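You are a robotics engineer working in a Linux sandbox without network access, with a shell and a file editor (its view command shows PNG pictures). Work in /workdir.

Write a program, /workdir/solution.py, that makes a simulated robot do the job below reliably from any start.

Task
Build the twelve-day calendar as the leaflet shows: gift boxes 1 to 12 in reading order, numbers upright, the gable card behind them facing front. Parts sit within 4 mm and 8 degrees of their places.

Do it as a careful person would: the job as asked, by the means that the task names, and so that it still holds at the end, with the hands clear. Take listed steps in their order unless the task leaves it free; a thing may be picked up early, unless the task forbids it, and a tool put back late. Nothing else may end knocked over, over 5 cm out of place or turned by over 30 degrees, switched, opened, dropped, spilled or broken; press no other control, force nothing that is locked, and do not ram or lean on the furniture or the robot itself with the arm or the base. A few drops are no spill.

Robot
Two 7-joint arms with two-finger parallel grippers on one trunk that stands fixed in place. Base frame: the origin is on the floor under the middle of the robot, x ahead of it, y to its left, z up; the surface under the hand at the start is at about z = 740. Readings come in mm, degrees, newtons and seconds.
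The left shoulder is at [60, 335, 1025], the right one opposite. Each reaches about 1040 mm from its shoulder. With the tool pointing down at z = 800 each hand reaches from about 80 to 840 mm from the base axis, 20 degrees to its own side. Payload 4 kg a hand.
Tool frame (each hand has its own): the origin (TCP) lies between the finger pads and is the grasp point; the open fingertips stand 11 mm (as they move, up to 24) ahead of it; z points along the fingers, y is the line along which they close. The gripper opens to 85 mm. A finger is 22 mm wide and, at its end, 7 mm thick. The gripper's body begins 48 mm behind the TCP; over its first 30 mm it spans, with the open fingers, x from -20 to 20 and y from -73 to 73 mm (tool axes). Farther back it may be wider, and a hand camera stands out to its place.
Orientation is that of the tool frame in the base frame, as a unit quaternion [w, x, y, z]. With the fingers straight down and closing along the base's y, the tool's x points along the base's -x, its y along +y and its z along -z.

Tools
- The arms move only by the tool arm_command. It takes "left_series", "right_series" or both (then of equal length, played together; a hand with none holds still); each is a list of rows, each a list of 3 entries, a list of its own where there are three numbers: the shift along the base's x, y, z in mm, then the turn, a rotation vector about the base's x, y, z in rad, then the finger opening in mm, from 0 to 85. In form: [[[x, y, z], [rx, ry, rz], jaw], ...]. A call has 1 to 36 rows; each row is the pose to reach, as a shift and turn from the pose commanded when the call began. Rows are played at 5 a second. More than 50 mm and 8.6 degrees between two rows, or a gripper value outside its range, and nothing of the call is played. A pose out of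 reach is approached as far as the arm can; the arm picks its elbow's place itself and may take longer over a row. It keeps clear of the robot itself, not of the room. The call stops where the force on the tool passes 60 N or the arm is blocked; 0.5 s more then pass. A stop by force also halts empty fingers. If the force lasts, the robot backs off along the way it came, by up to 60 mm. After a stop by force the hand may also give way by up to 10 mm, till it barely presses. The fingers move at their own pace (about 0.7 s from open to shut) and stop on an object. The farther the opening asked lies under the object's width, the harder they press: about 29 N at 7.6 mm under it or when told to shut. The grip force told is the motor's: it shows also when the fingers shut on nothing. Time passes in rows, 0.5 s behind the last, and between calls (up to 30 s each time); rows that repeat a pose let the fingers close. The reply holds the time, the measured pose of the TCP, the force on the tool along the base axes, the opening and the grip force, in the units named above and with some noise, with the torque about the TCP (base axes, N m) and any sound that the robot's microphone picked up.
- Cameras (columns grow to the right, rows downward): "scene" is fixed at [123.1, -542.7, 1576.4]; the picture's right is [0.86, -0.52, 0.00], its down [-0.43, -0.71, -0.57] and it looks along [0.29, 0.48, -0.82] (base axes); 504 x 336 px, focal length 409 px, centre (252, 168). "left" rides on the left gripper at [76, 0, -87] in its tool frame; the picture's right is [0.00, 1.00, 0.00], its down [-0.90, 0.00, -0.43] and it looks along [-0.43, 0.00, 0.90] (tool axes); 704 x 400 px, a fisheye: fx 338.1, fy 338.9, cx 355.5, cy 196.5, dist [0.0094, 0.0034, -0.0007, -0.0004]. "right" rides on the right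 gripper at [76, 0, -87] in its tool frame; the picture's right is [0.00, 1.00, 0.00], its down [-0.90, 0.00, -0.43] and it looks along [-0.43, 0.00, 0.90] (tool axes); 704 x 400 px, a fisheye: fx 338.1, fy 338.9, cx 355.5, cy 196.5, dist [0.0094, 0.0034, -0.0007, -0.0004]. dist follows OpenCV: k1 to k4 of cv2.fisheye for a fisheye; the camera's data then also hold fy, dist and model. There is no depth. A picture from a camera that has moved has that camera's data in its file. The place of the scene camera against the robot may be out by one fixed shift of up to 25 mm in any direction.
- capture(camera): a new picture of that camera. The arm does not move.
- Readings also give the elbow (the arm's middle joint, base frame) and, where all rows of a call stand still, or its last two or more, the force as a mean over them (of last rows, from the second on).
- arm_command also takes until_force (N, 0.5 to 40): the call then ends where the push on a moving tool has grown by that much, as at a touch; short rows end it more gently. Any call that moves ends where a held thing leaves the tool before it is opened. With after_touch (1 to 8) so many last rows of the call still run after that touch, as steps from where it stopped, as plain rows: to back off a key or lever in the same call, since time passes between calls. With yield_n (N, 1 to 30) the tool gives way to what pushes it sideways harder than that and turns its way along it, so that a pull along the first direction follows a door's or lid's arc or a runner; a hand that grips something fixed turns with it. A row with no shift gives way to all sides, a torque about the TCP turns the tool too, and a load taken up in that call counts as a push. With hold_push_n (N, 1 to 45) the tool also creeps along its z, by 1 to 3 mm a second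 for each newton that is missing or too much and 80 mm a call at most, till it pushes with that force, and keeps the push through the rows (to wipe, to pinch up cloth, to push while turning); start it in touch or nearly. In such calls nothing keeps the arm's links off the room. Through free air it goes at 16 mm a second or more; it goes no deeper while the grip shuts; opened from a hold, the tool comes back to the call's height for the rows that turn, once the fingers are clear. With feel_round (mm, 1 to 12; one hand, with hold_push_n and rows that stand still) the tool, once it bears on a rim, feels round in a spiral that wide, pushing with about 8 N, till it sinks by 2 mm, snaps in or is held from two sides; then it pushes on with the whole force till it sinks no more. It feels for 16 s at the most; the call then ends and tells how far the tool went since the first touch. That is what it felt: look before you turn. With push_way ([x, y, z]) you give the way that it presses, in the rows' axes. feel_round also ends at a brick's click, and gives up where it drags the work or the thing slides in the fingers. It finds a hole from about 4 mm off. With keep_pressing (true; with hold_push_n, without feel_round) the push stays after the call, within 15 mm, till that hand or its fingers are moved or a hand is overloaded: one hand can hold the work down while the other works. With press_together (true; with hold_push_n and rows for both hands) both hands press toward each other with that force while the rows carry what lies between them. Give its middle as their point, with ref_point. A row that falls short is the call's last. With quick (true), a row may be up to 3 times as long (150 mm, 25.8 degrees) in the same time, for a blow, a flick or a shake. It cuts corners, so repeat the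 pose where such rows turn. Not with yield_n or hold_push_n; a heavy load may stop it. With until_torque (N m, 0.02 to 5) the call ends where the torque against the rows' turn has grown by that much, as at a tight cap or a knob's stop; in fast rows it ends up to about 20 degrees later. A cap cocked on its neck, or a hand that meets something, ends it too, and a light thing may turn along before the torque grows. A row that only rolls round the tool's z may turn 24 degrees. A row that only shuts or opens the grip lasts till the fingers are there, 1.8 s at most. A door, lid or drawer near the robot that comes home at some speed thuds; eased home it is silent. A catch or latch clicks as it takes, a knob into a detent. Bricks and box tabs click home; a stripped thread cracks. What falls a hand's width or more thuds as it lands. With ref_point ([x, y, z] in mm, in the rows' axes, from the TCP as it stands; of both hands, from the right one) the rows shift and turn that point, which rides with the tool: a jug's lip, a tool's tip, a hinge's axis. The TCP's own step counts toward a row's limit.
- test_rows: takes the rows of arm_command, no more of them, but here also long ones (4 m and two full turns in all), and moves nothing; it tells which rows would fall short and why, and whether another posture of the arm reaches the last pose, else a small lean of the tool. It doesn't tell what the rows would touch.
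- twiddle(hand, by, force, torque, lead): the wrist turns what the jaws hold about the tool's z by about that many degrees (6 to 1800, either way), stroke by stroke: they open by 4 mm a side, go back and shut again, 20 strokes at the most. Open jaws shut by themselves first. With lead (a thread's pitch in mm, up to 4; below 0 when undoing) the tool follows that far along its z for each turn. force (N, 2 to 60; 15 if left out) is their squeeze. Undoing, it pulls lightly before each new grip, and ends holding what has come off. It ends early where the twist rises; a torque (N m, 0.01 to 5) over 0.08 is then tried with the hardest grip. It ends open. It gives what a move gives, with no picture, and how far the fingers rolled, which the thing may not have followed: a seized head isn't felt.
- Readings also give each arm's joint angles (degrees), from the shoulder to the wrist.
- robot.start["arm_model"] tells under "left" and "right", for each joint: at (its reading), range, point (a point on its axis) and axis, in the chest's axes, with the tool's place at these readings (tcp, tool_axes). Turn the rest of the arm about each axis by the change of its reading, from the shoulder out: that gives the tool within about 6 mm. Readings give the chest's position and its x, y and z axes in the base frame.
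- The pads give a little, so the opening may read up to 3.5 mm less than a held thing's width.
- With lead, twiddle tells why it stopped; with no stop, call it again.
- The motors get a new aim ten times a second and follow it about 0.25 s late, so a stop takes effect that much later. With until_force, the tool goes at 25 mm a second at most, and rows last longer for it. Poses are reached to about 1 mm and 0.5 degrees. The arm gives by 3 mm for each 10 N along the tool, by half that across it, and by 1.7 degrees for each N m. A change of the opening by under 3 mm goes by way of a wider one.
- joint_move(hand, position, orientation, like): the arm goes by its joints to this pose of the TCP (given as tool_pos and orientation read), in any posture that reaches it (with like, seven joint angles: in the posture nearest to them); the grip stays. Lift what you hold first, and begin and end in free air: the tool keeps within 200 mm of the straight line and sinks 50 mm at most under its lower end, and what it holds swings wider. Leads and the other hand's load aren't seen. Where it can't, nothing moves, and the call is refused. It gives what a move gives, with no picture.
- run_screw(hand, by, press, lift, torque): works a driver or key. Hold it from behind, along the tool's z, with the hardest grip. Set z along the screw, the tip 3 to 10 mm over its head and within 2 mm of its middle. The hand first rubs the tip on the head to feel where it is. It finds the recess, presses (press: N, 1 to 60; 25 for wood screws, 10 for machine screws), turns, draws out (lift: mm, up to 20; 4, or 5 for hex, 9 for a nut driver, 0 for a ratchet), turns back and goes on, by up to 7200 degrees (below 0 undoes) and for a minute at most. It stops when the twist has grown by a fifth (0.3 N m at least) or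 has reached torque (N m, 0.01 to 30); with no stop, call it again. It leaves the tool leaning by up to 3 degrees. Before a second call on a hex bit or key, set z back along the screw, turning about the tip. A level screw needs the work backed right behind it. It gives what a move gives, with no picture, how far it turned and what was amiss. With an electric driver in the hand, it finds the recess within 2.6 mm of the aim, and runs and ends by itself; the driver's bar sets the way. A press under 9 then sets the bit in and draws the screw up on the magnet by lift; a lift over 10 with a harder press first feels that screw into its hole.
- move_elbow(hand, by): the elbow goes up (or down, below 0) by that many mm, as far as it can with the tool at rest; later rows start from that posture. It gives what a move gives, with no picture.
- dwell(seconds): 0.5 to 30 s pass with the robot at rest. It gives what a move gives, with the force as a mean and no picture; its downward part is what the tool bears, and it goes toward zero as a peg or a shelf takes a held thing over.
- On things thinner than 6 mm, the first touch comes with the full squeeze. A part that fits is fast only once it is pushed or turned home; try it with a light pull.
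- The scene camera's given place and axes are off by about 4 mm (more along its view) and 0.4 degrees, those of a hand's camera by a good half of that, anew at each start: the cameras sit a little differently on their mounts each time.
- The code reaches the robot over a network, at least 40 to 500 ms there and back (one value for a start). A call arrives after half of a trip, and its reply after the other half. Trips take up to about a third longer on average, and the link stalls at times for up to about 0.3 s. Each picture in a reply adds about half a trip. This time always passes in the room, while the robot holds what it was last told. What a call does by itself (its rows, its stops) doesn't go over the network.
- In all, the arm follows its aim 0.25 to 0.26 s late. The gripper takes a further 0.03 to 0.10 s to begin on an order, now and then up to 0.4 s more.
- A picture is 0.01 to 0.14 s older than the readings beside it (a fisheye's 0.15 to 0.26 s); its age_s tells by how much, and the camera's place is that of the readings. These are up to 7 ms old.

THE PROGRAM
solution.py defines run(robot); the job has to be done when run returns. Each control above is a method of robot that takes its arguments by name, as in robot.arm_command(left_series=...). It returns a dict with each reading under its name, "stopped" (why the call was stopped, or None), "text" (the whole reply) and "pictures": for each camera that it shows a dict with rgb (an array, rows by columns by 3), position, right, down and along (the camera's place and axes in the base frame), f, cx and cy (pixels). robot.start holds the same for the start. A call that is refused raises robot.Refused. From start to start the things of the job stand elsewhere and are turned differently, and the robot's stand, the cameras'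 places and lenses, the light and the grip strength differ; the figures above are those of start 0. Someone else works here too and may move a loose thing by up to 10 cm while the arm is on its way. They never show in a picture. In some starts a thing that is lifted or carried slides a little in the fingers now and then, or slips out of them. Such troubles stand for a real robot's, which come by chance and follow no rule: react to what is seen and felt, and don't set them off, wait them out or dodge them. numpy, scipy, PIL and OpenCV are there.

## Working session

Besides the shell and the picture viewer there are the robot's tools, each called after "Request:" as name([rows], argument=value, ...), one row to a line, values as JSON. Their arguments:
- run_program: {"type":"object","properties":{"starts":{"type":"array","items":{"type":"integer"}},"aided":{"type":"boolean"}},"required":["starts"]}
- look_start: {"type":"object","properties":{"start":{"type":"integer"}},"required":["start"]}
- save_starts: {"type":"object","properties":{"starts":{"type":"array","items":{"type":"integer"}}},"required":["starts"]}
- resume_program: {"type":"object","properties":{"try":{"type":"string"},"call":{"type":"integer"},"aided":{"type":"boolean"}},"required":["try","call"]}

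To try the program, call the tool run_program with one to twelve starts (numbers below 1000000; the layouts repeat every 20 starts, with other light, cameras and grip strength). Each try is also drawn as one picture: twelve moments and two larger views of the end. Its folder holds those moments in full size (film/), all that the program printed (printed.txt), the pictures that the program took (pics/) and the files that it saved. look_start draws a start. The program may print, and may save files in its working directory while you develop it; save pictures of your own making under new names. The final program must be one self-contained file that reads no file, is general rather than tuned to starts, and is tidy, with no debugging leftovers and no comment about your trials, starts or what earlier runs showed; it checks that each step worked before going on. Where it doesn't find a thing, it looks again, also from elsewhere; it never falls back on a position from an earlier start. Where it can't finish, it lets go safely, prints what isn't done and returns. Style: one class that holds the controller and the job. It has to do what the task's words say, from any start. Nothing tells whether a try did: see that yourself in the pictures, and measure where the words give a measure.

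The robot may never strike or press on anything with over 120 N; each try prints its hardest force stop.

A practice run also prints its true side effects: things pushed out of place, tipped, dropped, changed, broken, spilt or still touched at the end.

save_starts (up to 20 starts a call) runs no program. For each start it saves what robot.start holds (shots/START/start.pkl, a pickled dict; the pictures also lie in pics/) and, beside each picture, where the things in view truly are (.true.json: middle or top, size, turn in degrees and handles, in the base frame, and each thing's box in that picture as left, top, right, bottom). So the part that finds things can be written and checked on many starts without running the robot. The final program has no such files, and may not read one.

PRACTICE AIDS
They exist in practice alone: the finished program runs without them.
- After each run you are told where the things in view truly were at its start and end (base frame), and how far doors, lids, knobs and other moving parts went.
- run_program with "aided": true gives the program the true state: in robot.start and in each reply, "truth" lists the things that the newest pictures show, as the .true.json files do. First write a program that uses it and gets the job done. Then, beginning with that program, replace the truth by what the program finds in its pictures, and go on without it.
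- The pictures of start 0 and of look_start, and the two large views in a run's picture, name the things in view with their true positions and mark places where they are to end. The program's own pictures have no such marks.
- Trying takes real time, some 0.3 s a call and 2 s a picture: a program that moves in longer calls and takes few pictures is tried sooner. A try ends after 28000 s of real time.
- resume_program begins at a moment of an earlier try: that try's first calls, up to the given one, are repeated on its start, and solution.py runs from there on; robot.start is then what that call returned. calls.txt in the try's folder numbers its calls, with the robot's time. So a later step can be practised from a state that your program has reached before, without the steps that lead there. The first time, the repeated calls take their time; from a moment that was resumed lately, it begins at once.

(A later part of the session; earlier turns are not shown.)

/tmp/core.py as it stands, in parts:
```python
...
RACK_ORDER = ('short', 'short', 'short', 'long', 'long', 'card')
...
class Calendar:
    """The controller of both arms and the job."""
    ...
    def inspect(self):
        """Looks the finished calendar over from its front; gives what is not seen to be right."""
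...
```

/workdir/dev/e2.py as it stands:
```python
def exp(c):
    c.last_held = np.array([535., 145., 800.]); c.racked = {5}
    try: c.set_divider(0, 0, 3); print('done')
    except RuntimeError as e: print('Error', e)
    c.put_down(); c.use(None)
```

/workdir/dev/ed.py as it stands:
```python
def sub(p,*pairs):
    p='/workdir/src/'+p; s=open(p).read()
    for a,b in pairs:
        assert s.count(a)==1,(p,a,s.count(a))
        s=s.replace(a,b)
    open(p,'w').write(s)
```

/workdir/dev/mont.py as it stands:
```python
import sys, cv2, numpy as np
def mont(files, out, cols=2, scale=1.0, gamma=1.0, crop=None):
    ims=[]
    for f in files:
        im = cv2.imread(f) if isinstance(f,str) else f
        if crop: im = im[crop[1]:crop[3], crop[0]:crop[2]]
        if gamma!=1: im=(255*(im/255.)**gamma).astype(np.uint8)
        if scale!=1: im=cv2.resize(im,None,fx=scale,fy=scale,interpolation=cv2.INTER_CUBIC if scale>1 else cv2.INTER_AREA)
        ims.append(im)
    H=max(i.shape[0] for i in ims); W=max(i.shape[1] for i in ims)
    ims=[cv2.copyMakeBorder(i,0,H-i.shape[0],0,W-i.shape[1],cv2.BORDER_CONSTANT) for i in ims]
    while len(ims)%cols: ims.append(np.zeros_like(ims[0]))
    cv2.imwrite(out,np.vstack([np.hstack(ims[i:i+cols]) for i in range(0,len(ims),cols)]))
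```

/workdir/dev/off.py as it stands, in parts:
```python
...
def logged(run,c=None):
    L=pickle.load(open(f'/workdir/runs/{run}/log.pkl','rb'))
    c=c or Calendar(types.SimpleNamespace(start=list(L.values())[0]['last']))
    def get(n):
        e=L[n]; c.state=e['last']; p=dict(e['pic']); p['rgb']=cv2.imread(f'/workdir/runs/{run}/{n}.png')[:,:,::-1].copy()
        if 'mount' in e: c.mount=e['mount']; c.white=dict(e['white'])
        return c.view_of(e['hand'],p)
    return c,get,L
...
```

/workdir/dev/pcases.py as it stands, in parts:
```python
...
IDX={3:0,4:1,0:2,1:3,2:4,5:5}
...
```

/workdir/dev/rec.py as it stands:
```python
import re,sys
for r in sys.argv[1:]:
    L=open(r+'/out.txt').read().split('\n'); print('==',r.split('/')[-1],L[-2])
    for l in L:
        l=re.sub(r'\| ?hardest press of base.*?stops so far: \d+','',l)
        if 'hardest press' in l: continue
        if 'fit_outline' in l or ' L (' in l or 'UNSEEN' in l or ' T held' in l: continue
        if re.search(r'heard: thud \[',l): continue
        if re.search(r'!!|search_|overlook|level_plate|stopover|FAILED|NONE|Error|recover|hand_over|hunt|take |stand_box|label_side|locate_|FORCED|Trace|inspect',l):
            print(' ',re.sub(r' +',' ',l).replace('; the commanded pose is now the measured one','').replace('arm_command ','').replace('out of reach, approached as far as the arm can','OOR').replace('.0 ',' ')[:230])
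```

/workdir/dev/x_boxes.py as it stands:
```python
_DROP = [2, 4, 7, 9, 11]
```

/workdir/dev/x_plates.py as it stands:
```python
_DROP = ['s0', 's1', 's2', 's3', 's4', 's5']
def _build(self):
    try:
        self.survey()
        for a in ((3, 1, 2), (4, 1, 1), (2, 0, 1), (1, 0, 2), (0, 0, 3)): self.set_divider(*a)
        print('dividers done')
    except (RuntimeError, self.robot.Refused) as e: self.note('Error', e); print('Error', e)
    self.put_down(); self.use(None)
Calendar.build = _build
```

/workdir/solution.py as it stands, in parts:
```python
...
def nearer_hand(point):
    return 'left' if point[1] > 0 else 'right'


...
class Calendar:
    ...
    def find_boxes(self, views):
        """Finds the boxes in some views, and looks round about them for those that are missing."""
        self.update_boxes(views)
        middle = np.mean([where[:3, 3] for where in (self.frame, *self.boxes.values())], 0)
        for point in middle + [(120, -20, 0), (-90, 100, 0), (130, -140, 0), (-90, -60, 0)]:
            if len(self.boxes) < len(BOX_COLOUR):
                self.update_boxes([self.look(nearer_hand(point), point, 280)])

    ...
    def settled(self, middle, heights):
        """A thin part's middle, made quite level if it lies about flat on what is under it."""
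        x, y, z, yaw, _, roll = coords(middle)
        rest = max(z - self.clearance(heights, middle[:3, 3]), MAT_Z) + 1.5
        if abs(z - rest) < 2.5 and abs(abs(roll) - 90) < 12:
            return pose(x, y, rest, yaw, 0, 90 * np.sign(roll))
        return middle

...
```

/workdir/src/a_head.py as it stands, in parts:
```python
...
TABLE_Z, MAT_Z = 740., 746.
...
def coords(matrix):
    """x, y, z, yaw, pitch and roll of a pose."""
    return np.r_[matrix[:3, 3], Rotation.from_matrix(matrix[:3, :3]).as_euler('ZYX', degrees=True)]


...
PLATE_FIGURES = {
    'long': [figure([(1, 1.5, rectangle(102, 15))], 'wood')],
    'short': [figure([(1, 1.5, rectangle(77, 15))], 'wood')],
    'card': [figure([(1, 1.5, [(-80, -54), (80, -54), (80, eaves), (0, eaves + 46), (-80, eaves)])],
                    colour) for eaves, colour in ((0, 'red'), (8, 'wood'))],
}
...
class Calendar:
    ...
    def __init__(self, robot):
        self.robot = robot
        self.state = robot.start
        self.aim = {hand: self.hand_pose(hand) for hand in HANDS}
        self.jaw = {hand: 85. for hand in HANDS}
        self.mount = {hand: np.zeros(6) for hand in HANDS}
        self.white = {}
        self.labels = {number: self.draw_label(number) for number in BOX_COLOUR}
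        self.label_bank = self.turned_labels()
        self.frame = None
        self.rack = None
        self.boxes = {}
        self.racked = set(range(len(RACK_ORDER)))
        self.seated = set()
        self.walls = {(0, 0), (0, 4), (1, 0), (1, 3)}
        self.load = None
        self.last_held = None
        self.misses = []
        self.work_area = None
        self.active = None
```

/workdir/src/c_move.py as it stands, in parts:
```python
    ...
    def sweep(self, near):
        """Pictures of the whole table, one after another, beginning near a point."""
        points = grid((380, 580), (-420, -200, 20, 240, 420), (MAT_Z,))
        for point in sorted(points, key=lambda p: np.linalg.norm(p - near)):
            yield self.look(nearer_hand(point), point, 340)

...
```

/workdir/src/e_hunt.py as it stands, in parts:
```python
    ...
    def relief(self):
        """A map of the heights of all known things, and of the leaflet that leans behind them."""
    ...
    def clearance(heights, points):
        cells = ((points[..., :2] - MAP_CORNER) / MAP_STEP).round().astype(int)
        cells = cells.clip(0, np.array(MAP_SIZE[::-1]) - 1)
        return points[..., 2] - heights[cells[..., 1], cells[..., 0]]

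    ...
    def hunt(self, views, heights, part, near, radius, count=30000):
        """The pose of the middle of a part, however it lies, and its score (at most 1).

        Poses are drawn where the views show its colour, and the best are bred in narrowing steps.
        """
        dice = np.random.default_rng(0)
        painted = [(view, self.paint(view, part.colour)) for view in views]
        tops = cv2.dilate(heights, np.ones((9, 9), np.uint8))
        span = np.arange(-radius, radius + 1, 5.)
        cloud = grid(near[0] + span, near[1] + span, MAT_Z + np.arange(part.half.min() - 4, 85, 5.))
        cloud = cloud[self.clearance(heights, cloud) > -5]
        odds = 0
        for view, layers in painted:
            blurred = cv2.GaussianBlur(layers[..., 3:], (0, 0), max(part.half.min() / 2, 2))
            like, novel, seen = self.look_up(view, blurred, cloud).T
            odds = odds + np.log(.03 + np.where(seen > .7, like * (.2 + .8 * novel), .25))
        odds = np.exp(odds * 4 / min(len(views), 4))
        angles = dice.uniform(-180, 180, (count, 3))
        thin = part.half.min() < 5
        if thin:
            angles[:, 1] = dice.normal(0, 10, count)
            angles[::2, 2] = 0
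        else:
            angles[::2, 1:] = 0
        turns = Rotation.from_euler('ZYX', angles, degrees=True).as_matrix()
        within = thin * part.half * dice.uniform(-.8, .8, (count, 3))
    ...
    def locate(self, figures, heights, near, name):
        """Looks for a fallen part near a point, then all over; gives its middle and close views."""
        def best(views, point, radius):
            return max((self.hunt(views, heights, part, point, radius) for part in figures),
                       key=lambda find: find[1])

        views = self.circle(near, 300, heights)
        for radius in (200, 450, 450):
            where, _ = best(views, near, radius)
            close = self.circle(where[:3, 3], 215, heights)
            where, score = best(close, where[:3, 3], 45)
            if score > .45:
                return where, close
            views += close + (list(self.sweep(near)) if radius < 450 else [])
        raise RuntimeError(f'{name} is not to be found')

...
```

```bash
cd /workdir; grep "grasp\|locate_plate" runs/025_start28/out.txt | cut -c1-150; cat src/*.py dev/harness.py dev/drop.py dev/x_plates.py > solution.py; python3 -m py_compile solution.py
```

```text
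#23 698s   fit_outline locate_plate [0.3 -0.2 -0.4 0.2 -0.5 -2.4] 0.91
#23 698s   locate_plate [518.3 157.7 747.5 55.9 0.0 90.0] tilt 90.00
#27 709s   grasp take left [-0.2 0.6 4.5 0.3 -0.3 -0.2] 30.00 30.10 [-0.5 -0.6 2.9] True
#34 724s   grasp hand_over right [-0.4 -0.2 0.3 0.1 -0.0 0.0] 3 2.80 [-0.1 -0.1 0.4] True
```

Request:
run_program(starts=[42,44,45,47,49,53,56,57], aided=true)

```text
start 42: the program ran to its end; ended at 429 s after 190 calls; force stops 0; side effects: none; picture: runs/026_start42/film.png
truly, at the start (base frame, mm): calendar frame middle [623.0, 77.0, 764.0], turned -89.0 degrees; long divider middle [604.0, 331.0, 773.0], turned -89.0 degrees; long divider middle [654.0, 332.0, 773.0], turned -89.0 degrees; short divider middle [454.0, 330.0, 773.0], turned -89.0 degrees; short divider middle [504.0, 330.0, 773.0], turned -89.0 degrees; short divider middle [554.0, 331.0, 773.0], turned -89.0 degrees; gable card middle [704.0, 332.0, 812.0], turned -89.0 degrees; gift box middle [699.0, -178.0, 769.0], turned -94.0 degrees; gift box middle [541.0, -275.0, 769.0], turned -143.0 degrees; gift box middle [462.0, -6.0, 769.0], turned 62.0 degrees; gift box middle [619.0, -179.0, 769.0], turned -90.0 degrees; gift box middle [453.0, -125.0, 769.0], turned -85.0 degrees; gift box middle [538.0, -99.0, 769.0], turned -91.0 degrees; gift box middle [690.0, -256.0, 769.0], turned 24.0 degrees; gift box middle [620.0, -259.0, 769.0], turned -92.0 degrees; gift box middle [539.0, -179.0, 769.0], turned -87.0 degrees
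truly, at the end (base frame, mm): calendar frame middle [624.0, 78.0, 764.0], turned -89.0 degrees; long divider middle [642.0, 77.0, 767.0], turned -89.0 degrees; long divider middle [626.0, 207.0, 793.0], turned -89.0 degrees; short divider middle [454.0, 329.0, 773.0], turned -90.0 degrees; short divider middle [504.0, 329.0, 773.0], turned -90.0 degrees; short divider middle [554.0, 330.0, 773.0], turned -89.0 degrees; gable card middle [704.0, 331.0, 812.0], turned -90.0 degrees; gift box middle [699.0, -178.0, 769.0], turned -94.0 degrees; gift box middle [541.0, -275.0, 769.0], turned -143.0 degrees; gift box middle [462.0, -6.0, 769.0], turned 62.0 degrees; gift box middle [619.0, -179.0, 769.0], turned -90.0 degrees; gift box middle [453.0, -125.0, 769.0], turned -85.0 degrees; gift box middle [538.0, -99.0, 769.0], turned -91.0 degrees; gift box middle [690.0, -256.0, 769.0], turned 24.0 degrees; gift box middle [620.0, -259.0, 769.0], turned -92.0 degrees; gift box middle [539.0, -179.0, 769.0], turned -87.0 degrees
Error the long divider is not to be found

start 44: the program ran to its end; ended at 709 s after 328 calls; force stops 0; side effects: none; picture: runs/026_start44/film.png
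truly, at the start (base frame, mm): calendar frame middle [532.0, 9.0, 764.0], turned 164.0 degrees; long divider middle [517.0, 281.0, 773.0], turned -91.0 degrees; long divider middle [567.0, 281.0, 773.0], turned -91.0 degrees; short divider middle [367.0, 284.0, 773.0], turned -91.0 degrees; short divider middle [417.0, 283.0, 773.0], turned -91.0 degrees; short divider middle [467.0, 282.0, 773.0], turned -91.0 degrees; gable card middle [617.0, 280.0, 812.0], turned -91.0 degrees; gift box middle [600.0, -230.0, 769.0], turned -96.0 degrees; gift box middle [439.0, -308.0, 769.0], turned -91.0 degrees; gift box middle [369.0, -109.0, 769.0], turned 88.0 degrees; gift box middle [520.0, -229.0, 769.0], turned -92.0 degrees; gift box middle [356.0, -171.0, 769.0], turned -87.0 degrees; gift box middle [441.0, -148.0, 769.0], turned -93.0 degrees; gift box middle [599.0, -310.0, 769.0], turned -178.0 degrees; gift box middle [519.0, -309.0, 769.0], turned -94.0 degrees; gift box middle [440.0, -228.0, 769.0], turned -89.0 degrees
truly, at the end (base frame, mm): calendar frame middle [530.0, 6.0, 764.0], turned 164.0 degrees; long divider middle [525.0, -12.0, 767.0], turned 164.0 degrees; long divider middle [538.0, 35.0, 767.0], turned 164.0 degrees; short divider middle [485.0, 25.0, 767.0], turned -106.0 degrees; short divider middle [532.0, 11.0, 767.0], turned -106.0 degrees; short divider middle [579.0, -2.0, 767.0], turned -106.0 degrees; gable card middle [615.0, 280.0, 812.0], turned -91.0 degrees; gift box middle [600.0, -230.0, 769.0], turned -96.0 degrees; gift box middle [439.0, -308.0, 769.0], turned -91.0 degrees; gift box middle [369.0, -109.0, 769.0], turned 88.0 degrees; gift box middle [520.0, -229.0, 769.0], turned -92.0 degrees; gift box middle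 [356.0, -171.0, 769.0], turned -87.0 degrees; gift box middle [441.0, -148.0, 769.0], turned -93.0 degrees; gift box middle [599.0, -310.0, 769.0], turned -178.0 degrees; gift box middle [519.0, -309.0, 769.0], turned -94.0 degrees; gift box middle [440.0, -228.0, 769.0], turned -89.0 degrees
dividers done

start 45: the program ran to its end; ended at 740 s after 322 calls; force stops 0; side effects: none; picture: runs/026_start45/film.png
truly, at the start (base frame, mm): calendar frame middle [583.0, -14.0, 764.0], turned -89.0 degrees; long divider middle [561.0, 241.0, 773.0], turned -89.0 degrees; long divider middle [611.0, 242.0, 773.0], turned -89.0 degrees; short divider middle [411.0, 237.0, 773.0], turned -89.0 degrees; short divider middle [461.0, 239.0, 773.0], turned -89.0 degrees; short divider middle [511.0, 240.0, 773.0], turned -89.0 degrees; gable card middle [661.0, 243.0, 812.0], turned -89.0 degrees; gift box middle [663.0, -267.0, 769.0], turned -94.0 degrees; gift box middle [505.0, -351.0, 769.0], turned -89.0 degrees; gift box middle [413.0, -78.0, 769.0], turned 6.0 degrees; gift box middle [568.0, -259.0, 769.0], turned -124.0 degrees; gift box middle [417.0, -218.0, 769.0], turned -85.0 degrees; gift box middle [501.0, -191.0, 769.0], turned -91.0 degrees; gift box middle [665.0, -347.0, 769.0], turned -176.0 degrees; gift box middle [585.0, -349.0, 769.0], turned -92.0 degrees; gift box middle [503.0, -271.0, 769.0], turned -87.0 degrees
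truly, at the end (base frame, mm): calendar frame middle [585.0, -14.0, 764.0], turned -88.0 degrees; long divider middle [604.0, -14.0, 767.0], turned -88.0 degrees; long divider middle [554.0, -15.0, 767.0], turned -88.0 degrees; short divider middle [581.0, -63.0, 767.0], turned -178.0 degrees; short divider middle [579.0, -14.0, 767.0], turned -178.0 degrees; short divider middle [578.0, 34.0, 767.0], turned -178.0 degrees; gable card middle [663.0, 243.0, 812.0], turned -89.0 degrees; gift box middle [663.0, -267.0, 769.0], turned -94.0 degrees; gift box middle [505.0, -351.0, 769.0], turned -89.0 degrees; gift box middle [413.0, -78.0, 769.0], turned 6.0 degrees; gift box middle [568.0, -259.0, 769.0], turned -124.0 degrees; gift box middle [417.0, -218.0, 769.0], turned -85.0 degrees; gift box middle [501.0, -191.0, 769.0], turned -91.0 degrees; gift box middle [665.0, -347.0, 769.0], turned -176.0 degrees; gift box middle [585.0, -349.0, 769.0], turned -92.0 degrees; gift box middle [503.0, -271.0, 769.0], turned -87.0 degrees
dividers done

start 47: the program ran to its end; ended at 629 s after 311 calls; force stops 0; side effects: none; picture: runs/026_start47/film.png
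truly, at the start (base frame, mm): calendar frame middle [577.0, -85.0, 764.0], turned -88.0 degrees; long divider middle [552.0, 170.0, 773.0], turned -88.0 degrees; long divider middle [602.0, 171.0, 773.0], turned -88.0 degrees; short divider middle [402.0, 165.0, 773.0], turned -88.0 degrees; short divider middle [452.0, 166.0, 773.0], turned -88.0 degrees; short divider middle [502.0, 168.0, 773.0], turned -88.0 degrees; gable card middle [652.0, 173.0, 812.0], turned -88.0 degrees; gift box middle [659.0, -337.0, 769.0], turned -93.0 degrees; gift box middle [502.0, -422.0, 769.0], turned -88.0 degrees; gift box middle [407.0, -185.0, 769.0], turned -19.0 degrees; gift box middle [579.0, -340.0, 769.0], turned -89.0 degrees; gift box middle [412.0, -290.0, 769.0], turned -84.0 degrees; gift box middle [496.0, -262.0, 769.0], turned -90.0 degrees; gift box middle [662.0, -417.0, 769.0], turned -175.0 degrees; gift box middle [582.0, -420.0, 769.0], turned -91.0 degrees; gift box middle [510.0, -340.0, 769.0], turned 87.0 degrees
truly, at the end (base frame, mm): calendar frame middle [573.0, -86.0, 764.0], turned -88.0 degrees; long divider middle [592.0, -85.0, 767.0], turned -88.0 degrees; long divider middle [543.0, -87.0, 767.0], turned -88.0 degrees; short divider middle [569.0, -135.0, 767.0], turned 2.0 degrees; short divider middle [568.0, -86.0, 767.0], turned 2.0 degrees; short divider middle [566.0, -37.0, 767.0], turned 2.0 degrees; gable card middle [654.0, 169.0, 812.0], turned -88.0 degrees; gift box middle [659.0, -337.0, 769.0], turned -93.0 degrees; gift box middle [502.0, -422.0, 769.0], turned -88.0 degrees; gift box middle [407.0, -185.0, 769.0], turned -19.0 degrees; gift box middle [579.0, -340.0, 769.0], turned -89.0 degrees; gift box middle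 [412.0, -290.0, 769.0], turned -84.0 degrees; gift box middle [496.0, -262.0, 769.0], turned -90.0 degrees; gift box middle [662.0, -417.0, 769.0], turned -175.0 degrees; gift box middle [582.0, -420.0, 769.0], turned -91.0 degrees; gift box middle [510.0, -340.0, 769.0], turned 87.0 degrees
Trouble: a part has slipped out of the fingers.
dividers done

start 49: the program ran to its end; ended at 690 s after 318 calls; force stops 0; side effects: none; picture: runs/026_start49/film.png
truly, at the start (base frame, mm): calendar frame middle [564.0, 58.0, 764.0], turned 2.0 degrees; long divider middle [546.0, 261.0, 773.0], turned -88.0 degrees; long divider middle [596.0, 262.0, 773.0], turned -88.0 degrees; short divider middle [396.0, 255.0, 773.0], turned -88.0 degrees; short divider middle [446.0, 257.0, 773.0], turned -88.0 degrees; short divider middle [496.0, 259.0, 773.0], turned -88.0 degrees; gable card middle [646.0, 264.0, 812.0], turned -88.0 degrees; gift box middle [654.0, -246.0, 769.0], turned -93.0 degrees; gift box middle [497.0, -332.0, 769.0], turned -88.0 degrees; gift box middle [391.0, -87.0, 769.0], turned -42.0 degrees; gift box middle [574.0, -249.0, 769.0], turned -89.0 degrees; gift box middle [407.0, -200.0, 769.0], turned -84.0 degrees; gift box middle [491.0, -172.0, 769.0], turned -90.0 degrees; gift box middle [657.0, -326.0, 769.0], turned -175.0 degrees; gift box middle [577.0, -329.0, 769.0], turned -91.0 degrees; gift box middle [494.0, -252.0, 769.0], turned -86.0 degrees
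truly, at the end (base frame, mm): calendar frame middle [564.0, 57.0, 764.0], turned 2.0 degrees; long divider middle [564.0, 76.0, 767.0], turned 2.0 degrees; long divider middle [565.0, 27.0, 767.0], turned -178.0 degrees; short divider middle [614.0, 53.0, 767.0], turned -88.0 degrees; short divider middle [565.0, 51.0, 767.0], turned -88.0 degrees; short divider middle [516.0, 50.0, 767.0], turned -88.0 degrees; gable card middle [648.0, 264.0, 812.0], turned -88.0 degrees; gift box middle [654.0, -246.0, 769.0], turned -93.0 degrees; gift box middle [497.0, -332.0, 769.0], turned -88.0 degrees; gift box middle [391.0, -87.0, 769.0], turned -42.0 degrees; gift box middle [574.0, -249.0, 769.0], turned -89.0 degrees; gift box middle [407.0, -200.0, 769.0], turned -84.0 degrees; gift box middle [491.0, -172.0, 769.0], turned -90.0 degrees; gift box middle [657.0, -326.0, 769.0], turned -175.0 degrees; gift box middle [577.0, -329.0, 769.0], turned -91.0 degrees; gift box middle [494.0, -252.0, 769.0], turned -86.0 degrees
dividers done

start 53: the program ran to its end; ended at 699 s after 297 calls; force stops 0; side effects: none; picture: runs/026_start53/film.png
truly, at the start (base frame, mm): calendar frame middle [480.0, 28.0, 764.0], turned -92.0 degrees; long divider middle [471.0, 284.0, 773.0], turned -92.0 degrees; long divider middle [521.0, 282.0, 773.0], turned -92.0 degrees; short divider middle [321.0, 288.0, 773.0], turned -92.0 degrees; short divider middle [371.0, 286.0, 773.0], turned -92.0 degrees; short divider middle [421.0, 285.0, 773.0], turned -92.0 degrees; gable card middle [571.0, 281.0, 812.0], turned -92.0 degrees; gift box middle [538.0, -243.0, 769.0], turned 10.0 degrees; gift box middle [385.0, -304.0, 769.0], turned -92.0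 degrees; gift box middle [290.0, -98.0, 769.0], turned -68.0 degrees; gift box middle [467.0, -226.0, 769.0], turned -93.0 degrees; gift box middle [304.0, -167.0, 769.0], turned -88.0 degrees; gift box middle [389.0, -144.0, 769.0], turned -94.0 degrees; gift box middle [545.0, -309.0, 769.0], turned -179.0 degrees; gift box middle [465.0, -306.0, 769.0], turned -95.0 degrees; gift box middle [367.0, -236.0, 769.0], turned -71.0 degrees
truly, at the end (base frame, mm): calendar frame middle [479.0, 30.0, 764.0], turned -91.0 degrees; long divider middle [497.0, 30.0, 767.0], turned -91.0 degrees; long divider middle [448.0, 31.0, 767.0], turned -91.0 degrees; short divider middle [472.0, -19.0, 767.0], turned 179.0 degrees; short divider middle [473.0, 30.0, 767.0], turned 179.0 degrees; short divider middle [474.0, 79.0, 767.0], turned 179.0 degrees; gable card middle [570.0, 281.0, 812.0], turned -92.0 degrees; gift box middle [538.0, -243.0, 769.0], turned 10.0 degrees; gift box middle [385.0, -304.0, 769.0], turned -92.0 degrees; gift box middle [290.0, -98.0, 769.0], turned -68.0 degrees; gift box middle [467.0, -226.0, 769.0], turned -93.0 degrees; gift box middle [304.0, -167.0, 769.0], turned -88.0 degrees; gift box middle [389.0, -144.0, 769.0], turned -94.0 degrees; gift box middle [545.0, -308.0, 769.0], turned -179.0 degrees; gift box middle [465.0, -306.0, 769.0], turned -95.0 degrees; gift box middle [367.0, -236.0, 769.0], turned -71.0 degrees
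dividers done

start 56: the program ran to its end; ended at 633 s after 302 calls; force stops 0; side effects: none; picture: runs/026_start56/film.png
truly, at the start (base frame, mm): calendar frame middle [631.0, 7.0, 764.0], turned 80.0 degrees; long divider middle [607.0, 251.0, 773.0], turned -91.0 degrees; long divider middle [657.0, 250.0, 773.0], turned -91.0 degrees; short divider middle [457.0, 253.0, 773.0], turned -91.0 degrees; short divider middle [507.0, 253.0, 773.0], turned -91.0 degrees; short divider middle [557.0, 252.0, 773.0], turned -91.0 degrees; gable card middle [707.0, 250.0, 812.0], turned -91.0 degrees; gift box middle [689.0, -260.0, 769.0], turned -96.0 degrees; gift box middle [528.0, -338.0, 769.0], turned -91.0 degrees; gift box middle [440.0, -45.0, 769.0], turned 49.0 degrees; gift box middle [602.0, -253.0, 769.0], turned 83.0 degrees; gift box middle [445.0, -201.0, 769.0], turned -87.0 degrees; gift box middle [521.0, -161.0, 769.0], turned -69.0 degrees; gift box middle [688.0, -340.0, 769.0], turned -178.0 degrees; gift box middle [607.0, -352.0, 769.0], turned 179.0 degrees; gift box middle [529.0, -258.0, 769.0], turned -89.0 degrees
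truly, at the end (base frame, mm): calendar frame middle [631.0, 7.0, 764.0], turned 81.0 degrees; long divider middle [612.0, 10.0, 767.0], turned -99.0 degrees; long divider middle [660.0, 2.0, 767.0], turned -99.0 degrees; short divider middle [644.0, 54.0, 767.0], turned 171.0 degrees; short divider middle [636.0, 6.0, 767.0], turned 171.0 degrees; short divider middle [628.0, -43.0, 767.0], turned 171.0 degrees; gable card middle [713.0, 249.0, 812.0], turned -91.0 degrees; gift box middle [689.0, -260.0, 769.0], turned -96.0 degrees; gift box middle [528.0, -338.0, 769.0], turned -91.0 degrees; gift box middle [441.0, -45.0, 769.0], turned 49.0 degrees; gift box middle [602.0, -253.0, 769.0], turned 83.0 degrees; gift box middle [445.0, -201.0, 769.0], turned -87.0 degrees; gift box middle [521.0, -161.0, 769.0], turned -69.0 degrees; gift box middle [688.0, -340.0, 769.0], turned -178.0 degrees; gift box middle [607.0, -352.0, 769.0], turned 179.0 degrees; gift box middle [529.0, -258.0, 769.0], turned -89.0 degrees
dividers done

start 57: the program ran to its end; ended at 690 s after 307 calls; force stops 0; side effects: none; picture: runs/026_start57/film.png
truly, at the start (base frame, mm): calendar frame middle [527.0, 160.0, 764.0], turned 165.0 degrees; long divider middle [500.0, 394.0, 773.0], turned -89.0 degrees; long divider middle [550.0, 395.0, 773.0], turned -89.0 degrees; short divider middle [350.0, 390.0, 773.0], turned -89.0 degrees; short divider middle [400.0, 391.0, 773.0], turned -89.0 degrees; short divider middle [450.0, 393.0, 773.0], turned -89.0 degrees; gable card middle [600.0, 396.0, 812.0], turned -89.0 degrees; gift box middle [601.0, -114.0, 769.0], turned -94.0 degrees; gift box middle [443.0, -198.0, 769.0], turned -89.0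 degrees; gift box middle [334.0, 14.0, 769.0], turned 118.0 degrees; gift box middle [505.0, -132.0, 769.0], turned 24.0 degrees; gift box middle [355.0, -65.0, 769.0], turned -85.0 degrees; gift box middle [440.0, -38.0, 769.0], turned -91.0 degrees; gift box middle [603.0, -194.0, 769.0], turned -176.0 degrees; gift box middle [523.0, -196.0, 769.0], turned -92.0 degrees; gift box middle [433.0, -136.0, 769.0], turned 75.0 degrees
truly, at the end (base frame, mm): calendar frame middle [529.0, 160.0, 764.0], turned 165.0 degrees; long divider middle [525.0, 142.0, 767.0], turned 165.0 degrees; long divider middle [537.0, 190.0, 767.0], turned 165.0 degrees; short divider middle [484.0, 178.0, 767.0], turned 75.0 degrees; short divider middle [531.0, 166.0, 767.0], turned -105.0 degrees; short divider middle [579.0, 154.0, 767.0], turned -105.0 degrees; gable card middle [605.0, 396.0, 812.0], turned -89.0 degrees; gift box middle [601.0, -114.0, 769.0], turned -94.0 degrees; gift box middle [443.0, -198.0, 769.0], turned -89.0 degrees; gift box middle [334.0, 14.0, 769.0], turned 118.0 degrees; gift box middle [505.0, -132.0, 769.0], turned 24.0 degrees; gift box middle [355.0, -65.0, 769.0], turned -85.0 degrees; gift box middle [440.0, -38.0, 769.0], turned -91.0 degrees; gift box middle [603.0, -194.0, 769.0], turned -176.0 degrees; gift box middle [523.0, -196.0, 769.0], turned -92.0 degrees; gift box middle [433.0, -136.0, 769.0], turned 75.0 degrees
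dividers done
```

```bash
cd /workdir
python3 dev/rec.py runs/026_start42 | tail -16 | cut -c1-220; grep " L \[" runs/026_start42/out.txt | tail -1 | cut -c1-200; ls runs/026_start42/p*.png | xargs -n1 basename | tr '\n' ' '
```

```text
  #57 123s hunt 4 200 [578.9 314.4 763 -88.9 5.2 91.4] 0.74 TRUE long divider err [-1.1 -0.6 -1.0] tilt 99 yaw -90.00
  #68 149s hunt 4 45 [579.5 314.8 764.1 90.4 -4 83.7] 0.77 TRUE long divider err [-0.5 -0.2 0.1] tilt 99 yaw -90.00
  #68 149s locate_plate [594 314.4 768.5 90.5 -4.6 -101.8] tilt 101.74
  #74 166s grasp take right [-0.2 0.7 2.3 -0.1 -0 0.0] 30.00 29.90 [-0.2 0.4 0.0] True
  #75 167s take recover_plate right [576.6 221.4 775.1 -89.5 4.6 11.8] 30.00 44.00 True 29.90
  #81 182s grasp hand_over left [-0.6 -0.4 0.7 -0.1 -0.1 -0.5] 3 3.00 [-0.4 0.5 0.1] True
  #85 191s hand_over True left
  #103 230s FORCED DROP s4 row 3 of 8
  #107 237s recover_plate 4 [0 -30.5 6 0 0 0.0]
  #117 259s hunt 4 200 [393.5 -44.1 740.5 94.3 9.1 100.7] 0.36 TRUE gift box err [-68.5 -38.1 -28.5] tilt 0 yaw 62.00
  #130 290s hunt 4 45 [343.7 -82.7 821.8 -92 -4.3 -39.2] 0.34 TRUE gift box err [-109.3 42.3 52.8] tilt 0 yaw -85.00
  #166 351s hunt 18 450 [390.2 -62.8 733.5 89.7 -0.7 121.2] 0.26 TRUE gift box err [-62.8 62.2 -35.5] tilt 0 yaw -85.00
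  #177 386s hunt 4 45 [402 -176.3 754.8 90.3 0.3 -42.6] 0.31 TRUE gift box err [-51 -51.3 -14.2] tilt 0 yaw -85.00
  #177 386s hunt 22 450 [398.6 -235 745.4 -89.5 -1 -102.5] 0.24 TRUE gift box err [-54.4 -110 -23.6] tilt 0 yaw -85.00
  #188 423s hunt 4 45 [389.5 -336.5 733.5 -90 -0.7 -118.3] 0.31 TRUE gift box err [-151.5 -61.5 -35.5] tilt 0 yaw -143.00
  #188 423s Error the long divider is not to be found
p004.png p006.png p010.png p012.png p015.png p017.png p021.png p023.png p026.png p031.png p035.png p037.png p047.png p049.png p051.png p053.png p055.png p059.png p061.png p063.png p065.png p087.png p097.png p107.png p109.png p111.png p113.png p115.png p121.png p123.png p125.png p127.png p134.png p138.png p142.png p144.png p148.png p152.png p154.png p158.png p162.png p166.png p168.png p170.png p172.png p174.png p179.png p181.png p183.png p185.png 
```

```bash
cd /workdir; python3 - <<'E'
import cv2, numpy as np
ims=[cv2.imread(f'runs/026_start42/p{n}.png') for n in (109,111,113,115)]
cv2.imwrite('view/sheet.png', np.vstack([np.hstack(ims[:2]),np.hstack(ims[2:])]))
E
cat dev/pcases.py; sed -n 1,40p dev/t24.py
```

```text
from off import *
import re,os
IDX={3:0,4:1,0:2,1:3,2:4,5:5}
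def plate_cases(pat='016_*'):
    out=[]
    for r in sorted(glob.glob('/workdir/runs/'+pat)):
        for l in open(r+'/out.txt'):
            m=re.search(r'PLATECASE (\d+) \((.*?)\)',l)
            if m: out.append((os.path.basename(r),int(m[1]),['p%03d'%int(x) for x in m[2].split()]))
    return out
def load_pcase(run,slot,ps):
    c,get,L=logged(run); views=[get(p) for p in ps]; e=L[ps[0]]
    for k in ('frame','rack','boxes','walls','seated','racked','work_area'): setattr(c,k,copy.deepcopy(e[k]))
    T=[t for t in L[ps[2]]['truth'] if 'divider' in t['name'] or 'card' in t['name']]
    return c,views,T,T[IDX[slot]],L
def crop(c, v, im, p, r=80, rx=None):
    rx=rx or r
    u = c.project(v, np.array(p)).astype(int).clip(0, [703, 399]); im = cv2.copyMakeBorder(im, r, r, rx, rx, 0)
    return im[u[1]:u[1] + 2 * r, u[0]:u[0] + 2 * rx]
if __name__=='__main__':
    ims=[]
    cs=plate_cases(); print(len(cs))
    for run,slot,ps in cs[::5][:8]:
        c,views,T,t,L=load_pcase(run,slot,ps); print(run,slot,t)
        for v in views[:1]+views[3:6]: ims.append(crop(c,v,img(v,False),t['centre'],95,150))
    mont(ims,'/workdir/view/m.png',4,1,1)
from pcases import *
from t22 import draw_block
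def runcase(run):
    ims=[]; junk=[]
    for r,slot,ps in plate_cases(run):
        c,views,T,t,L=load_pcase(r,slot,ps); kind=RACK_ORDER[slot]; true=np.array(t['centre']); v=views[3:]
        c.racked=set(c.racked)-{slot}
        H=c.relief(); ww=c.woodwork(); c.woodwork=lambda: ww+junk
        t0=time.time()
        w1,s1=max((c.hunt(v,H,f,true+[50,60,0],200) for f in PLATE_FIGURES[kind]),key=lambda x:x[1])
        w2,s2=max((c.hunt(v,H,f,true+[5,6,0],45) for f in PLATE_FIGURES[kind]),key=lambda x:x[1]); t1=time.time()
        c.locate=lambda *a:(w2,v)
        w=c.locate_plate(kind,H); mid=w@pose(z=PLATE_OUTLINE[kind][-1][1]/2)
        got=[]; c.take=lambda hand,source,grip,width,opening,corners: got.append((hand,coords(grip).round(),round(width),round(opening),coords(source@grip)[3:].round()))
        place=CARD_PLACE if slot==5 else c.divider_place(*{3:(1,2),4:(1,1),2:(0,1),1:(0,2),0:(0,3)}[slot])
        c.relief=lambda:H
        try: c.recover_plate(slot,place)
        except RuntimeError as e: got.append('NO GRIP')
        t2=time.time()
        junk=junk+[placed(w,PLATE[kind].corners)]
        s0=max(c.hunt(v,H,f,true,200)[1] for f in PLATE_FIGURES[kind]) if len(junk)==1 else 0
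        print(r[4:],slot,len(junk)-1,'tilt',t['tilt'],'%.0f'%tilt(w),'wide %.2f'%s1,'fit',(mid[:3,3]-true).round(),'%.2f'%s2,'false %.2f'%s0 if s0 else '','dyaw %.0f'%(wrap((1+(slot<5))*(coords(w)[3]-t['yaw']))),'%.0fs %.0fs'%(t1-t0,t2-t1),*got[0] if got[0]!='NO GRIP' else got,'BAD'*int(np.linalg.norm(w1[:3,3]-true)>30),'BADF'*int(np.linalg.norm(mid[:3,3]-true)>4),'TILT'*int(abs(tilt(w)-t['tilt'])>5),flush=True)
    return ims
if __name__=='__main__':
    from multiprocessing import Pool
    runs=sorted({r for r,_,_ in plate_cases()})
    Pool(2).map(runcase,runs,1)
```

View /workdir/view/sheet.png

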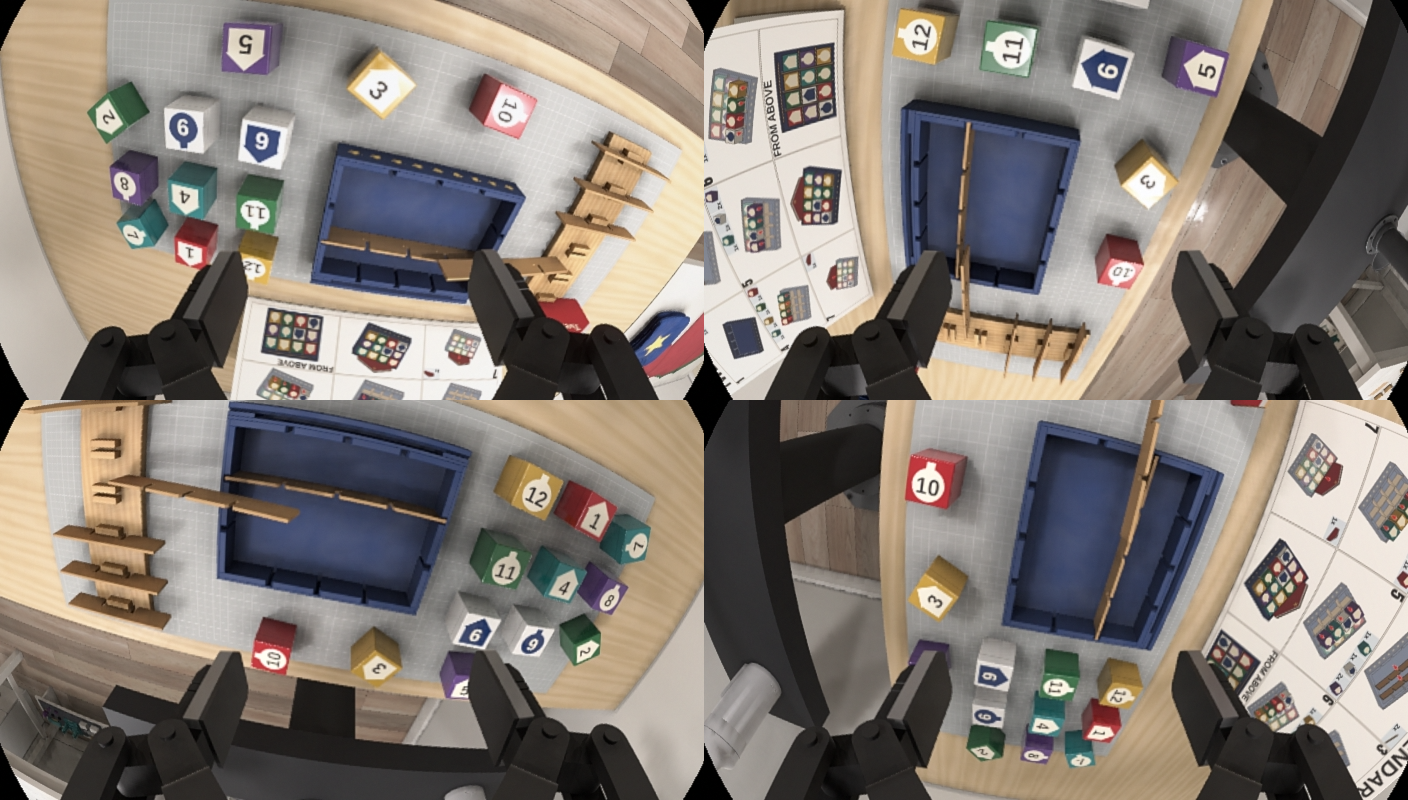

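```bash
cd /workdir/dev; cat off.py | head -30; cat > t26.py <<'E'
from pcases import *
c,get,L=logged('026_start42'); e=L['p109']
for k in ('frame','rack','boxes','walls','seated','racked','work_area'): setattr(c,k,copy.deepcopy(e[k]))
H=c.relief(); part=PLATE_FIGURES['long'][0]
t=[t for t in e['truth'] if 'long' in t['name']][1]; print(t['centre'],t['yaw'],t['tilt'])
names=[k for k in L if int(k[1:])>=109]
true=np.array(t['centre'])
for n in (4,18,22):
    v=[get(p) for p in names[:n]]
    for near,r in ((true,20),(true,100),(np.array([600,60,800.]),200),(np.array([600,60,800.]),450)):
        t0=time.time(); w,s=c.hunt(v,H,part,near,r); print(n,r,coords(w).round(),'%.2f'%s,'%.0fs'%(time.time()-t0),flush=True)
E
python3 t26.py
```

```text
import sys, pickle, json, time, cv2, numpy as np, types, glob
sys.path.insert(0,'/workdir/dev')
from mont import mont
np.set_printoptions(suppress=True,linewidth=200,precision=2)
src=''.join(open(f).read() for f in sorted(glob.glob('/workdir/src/*.py')))
open('/tmp/core.py','w').write(src); sys.path.insert(0,'/tmp')
from core import *
def shot(s):
    d=pickle.load(open(f'/workdir/shots/{s}/start.pkl','rb'))
    c=Calendar(types.SimpleNamespace(start=d))
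    T=json.load(open(f'/workdir/shots/{s}/pics/000_scene.true.json'))['things']
    return c,[c.view_of(h,d['pictures'][h]) for h in HANDS],T
def logged(run,c=None):
    L=pickle.load(open(f'/workdir/runs/{run}/log.pkl','rb'))
    c=c or Calendar(types.SimpleNamespace(start=list(L.values())[0]['last']))
    def get(n):
        e=L[n]; c.state=e['last']; p=dict(e['pic']); p['rgb']=cv2.imread(f'/workdir/runs/{run}/{n}.png')[:,:,::-1].copy()
        if 'mount' in e: c.mount=e['mount']; c.white=dict(e['white'])
        return c.view_of(e['hand'],p)
    return c,get,L
def img(v,mask=True):
    im=np.clip(v.rgb,0,255).astype(np.uint8)[:,:,::-1].copy()
    if mask:
        cs,_=cv2.findContours(v.free,cv2.RETR_LIST,cv2.CHAIN_APPROX_NONE); cv2.drawContours(im,cs,-1,(0,255,0),1)
    return im
def draw(c,v,im,where,corners,col=(0,0,255),k=1):
    W=placed(where,corners); ring=c.outline(v,W)
    for a,b in zip(ring,np.roll(ring,-1)):
        uv=(c.project(v,W[a]+np.linspace(0,1,15)[:,None]*(W[b]-W[a]))+.5)*k-.5
        cv2.polylines(im,[(uv*16).astype(np.int32)],False,col,1,cv2.LINE_AA,4)
[626.0, 207.0, 793.0] -89.0 11
4 20 [625. 206. 795. -89. -13.   2.] 0.47 3s
4 100 [625. 205. 795.  91.  13.  -4.] 0.45 3s
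4 200 [626. 207. 795. -89. -12.   2.] 0.45 3s
4 450 [635. 201. 791.  91.  11. -70.] 0.39 4s
18 20 [632. 206. 779.  91.  10. 136.] 0.38 14s
18 100 [633. 205. 779.  91.  11. -45.] 0.38 14s
18 200 [ 391.  -63.  737.  -87.   -7. -102.] 0.24 16s
18 450 [637. 183. 804. -89. -11. -56.] 0.31 15s
22 20 [634. 207. 795. -90.  -1.  44.] 0.38 17s
22 100 [634. 207. 796. -90.  -2.  42.] 0.39 17s
22 200 [ 394. -148.  740.  -86.   -6.   74.] 0.24 19s
22 450 [ 397. -203.  746.  -89.    0. -102.] 0.23 19s
```

```bash
cd /workdir/dev; cat > t27.py <<'E'
from pcases import *
import core
def cases():
    out=[]
    for r in sorted(glob.glob('/workdir/runs/02[1-6]_*')):
        if not os.path.exists(r+'/out.txt') or '023' in r or '025' in r: continue
        txt=open(r+'/out.txt').read().split('\n')
        for i,l in enumerate(txt):
            m=re.match(r'#(\d+) \d+s +recover_plate (\d)',l)
            if m: out.append((os.path.basename(r),int(m[1]),int(m[2])))
    return out
def one(a):
    run,call,slot=a
    c,get,L=logged(run); names=[k for k in L if int(k[1:])>call][:4]
    if len(names)<4: return None
    e=L[names[0]]
    for k in ('frame','rack','boxes','walls','seated','racked','work_area'): setattr(c,k,copy.deepcopy(e[k]))
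    v=[get(p) for p in names]; H=c.relief(); kind=RACK_ORDER[slot]
    T=[t for t in L[names[2]]['truth'] if 'divider' in t['name'] or 'card' in t['name']]
    if len(T)<6: return None
    true=np.array(T[IDX[slot]]['centre']); near=np.mean([x.eye[:3,3] for x in v],0)
    res=[]
    for r in (200,450):
        w,s=c.hunt(v,H,PLATE_FIGURES[kind][0],near,r); res.append((int(np.linalg.norm(w[:3,3]-true)),round(float(s),2)))
    return run,call,slot,res
if __name__=='__main__':
    from multiprocessing import Pool
    R=[r for r in Pool(2).map(one,cases(),1) if r]
    print(len(R),'bad200',sum(r[3][0][0]>35 for r in R),'bad450',sum(r[3][1][0]>35 for r in R))
    for r in R:
        if max(x[0] for x in r[3])>35: print(r)
E
time python3 t27.py
```

```text
91 bad200 1 bad450 3
('021_start28', 40, 3, [(55, 0.4), (7, 0.41)])
('024_start41', 57, 3, [(2, 0.48), (223, 0.34)])
('026_start42', 107, 4, [(2, 0.46), (424, 0.35)])
('026_start56', 47, 3, [(4, 0.54), (79, 0.41)])
real	5m34.197s
user	9m58.389s
sys	0m39.733s
```

```bash
cd /workdir/dev; python3 - <<'E'
from ed import sub
sub('a_head.py', ("        self.misses = []\n", "        self.misses = []\n        self.dice = np.random.default_rng(0)\n"))
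sub('e_hunt.py',
("        dice = np.random.default_rng(0)\n", "        dice = self.dice\n"),
('''        odds = np.exp(odds * 4 / min(len(views), 4))
''', '''        off_mat = self.clearance(tops, cloud) > cloud[:, 2] - MAT_Z + 1
        odds = np.exp(odds * 4 / min(len(views), 4)) * np.where(off_mat, .1, 1)
'''),
('''        for radius in (200, 450, 450):
''', '''        for attempt, radius in enumerate((200, 450, 200, 450, 300)):
'''),
("(list(self.sweep(near)) if radius < 450 else [])", "(list(self.sweep(near)) if attempt == 0 else [])"))
E
awk 'length>100' ../src/*.py; time python3 t27.py
```

```text
91 bad200 0 bad450 0
real	4m45.349s
user	8m23.239s
sys	0m36.604s
```

```bash
cd /workdir/dev; python3 t26.py | tail -8; cd ..; for s in 44 45 47 49 53 56 57; do python3 dev/rec.py runs/026_start$s | grep "==\|False\|OOR\|block\|lean\|Error\|FAILED\|level_plate" | cut -c1-170; done; grep -h "hardest press" runs/026_*/out.txt | sed 's/.*hardest press/hardest press/' | cut -c1-140 | sort | uniq -c | sort -rn | head -5
```

```text
18 20 [634. 206. 793. -90.  -5.  44.] 0.39 11s
18 100 [ 634.  207.  796.  -91.   -1. -137.] 0.40 11s
18 200 [773. -97. 774.  -8.   6. -35.] 0.21 11s
18 450 [390. -48. 734.  91.   2. -57.] 0.25 14s
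22 20 [635. 203. 794. -89.  -9.  49.] 0.38 17s
22 100 [634. 205. 795. -91.  -2.  42.] 0.39 20s
22 200 [ 404.  -50.  744. -131.   25.   30.] 0.20 20s
22 450 [387. -67. 734.  95.   8. -28.] 0.20 21s
== 026_start44 real time 2078 s
== 026_start45 real time 2249 s
== 026_start47 real time 2148 s
== 026_start49 real time 2076 s
== 026_start53 real time 2068 s
== 026_start56 real time 1959 s
== 026_start57 real time 2249 s
```

```bash
cd /workdir/dev; cat > t28.py <<'E'
from pcases import *
import core, inspect, textwrap
def one(a):
    expr,=a
    s=textwrap.dedent(inspect.getsource(Calendar.hunt)).replace('odds * 4 / min(len(views), 4)',expr)
    d={}; exec(s,core.__dict__,d); Calendar.hunt2=d['hunt']
    c,get,L=logged('026_start42'); e=L['p109']
    for k in ('frame','rack','boxes','walls','seated','racked','work_area'): setattr(c,k,copy.deepcopy(e[k]))
    H=c.relief(); part=PLATE_FIGURES['long'][0]; true=np.array([626,207,793.])
    names=[k for k in L if int(k[1:])>=109]; out=[]
    for ns in (names[:18],names[:4]+names[8:18],names[8:18]):
        v=[get(p) for p in ns]
        for r in (200,450):
            w,s=c.hunt2(v,H,part,np.array([600,60,800.]),r); out.append((len(v),r,int(np.linalg.norm(w[:3,3]-true)),round(float(s),2)))
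    print(expr,out,flush=True)
from multiprocessing import Pool
Pool(2).map(one,[('odds * 4 / len(views)',),('odds * 2 / len(views) ** .5',),('odds * 2.8 / len(views) ** .75',),('odds * 4 / min(len(views), 4)',)],1)
E
time python3 t28.py
```

```text
odds * 2 / len(views) ** .5 [(18, 200, 18, 0.36), (18, 450, 17, 0.36), (14, 200, 8, 0.4), (14, 450, 24, 0.38), (10, 200, 54, 0.52), (10, 450, 58, 0.5)]
odds * 4 / len(views) [(18, 200, 10, 0.39), (18, 450, 9, 0.36), (14, 200, 26, 0.38), (14, 450, 12, 0.38), (10, 200, 59, 0.5), (10, 450, 53, 0.49)]
odds * 2.8 / len(views) ** .75 [(18, 200, 8, 0.38), (18, 450, 11, 0.37), (14, 200, 8, 0.39), (14, 450, 16, 0.37), (10, 200, 53, 0.53), (10, 450, 59, 0.51)]
odds * 4 / min(len(views), 4) [(18, 200, 346, 0.22), (18, 450, 352, 0.25), (14, 200, 11, 0.37), (14, 450, 17, 0.34), (10, 200, 32, 0.49), (10, 450, 78, 0.44)]
real	2m53.824s
user	4m53.009s
sys	0m18.639s
```

```bash
cd /workdir/dev; python3 - <<'E'
from ed import sub
sub('e_hunt.py', ("np.exp(odds * 4 / min(len(views), 4))", "np.exp(2 * odds / len(views) ** .5)"))
E
cd ..; mkdir -p dev/src_v8; cp src/*.py dev/src_v8/; echo "_DROP = [1, 3, 6, 8, 10, 12]" > dev/x_boxes.py; cat src/*.py dev/harness.py dev/drop.py dev/x_boxes.py > solution.py; python3 -m py_compile solution.py
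```

```text
(no output)
```

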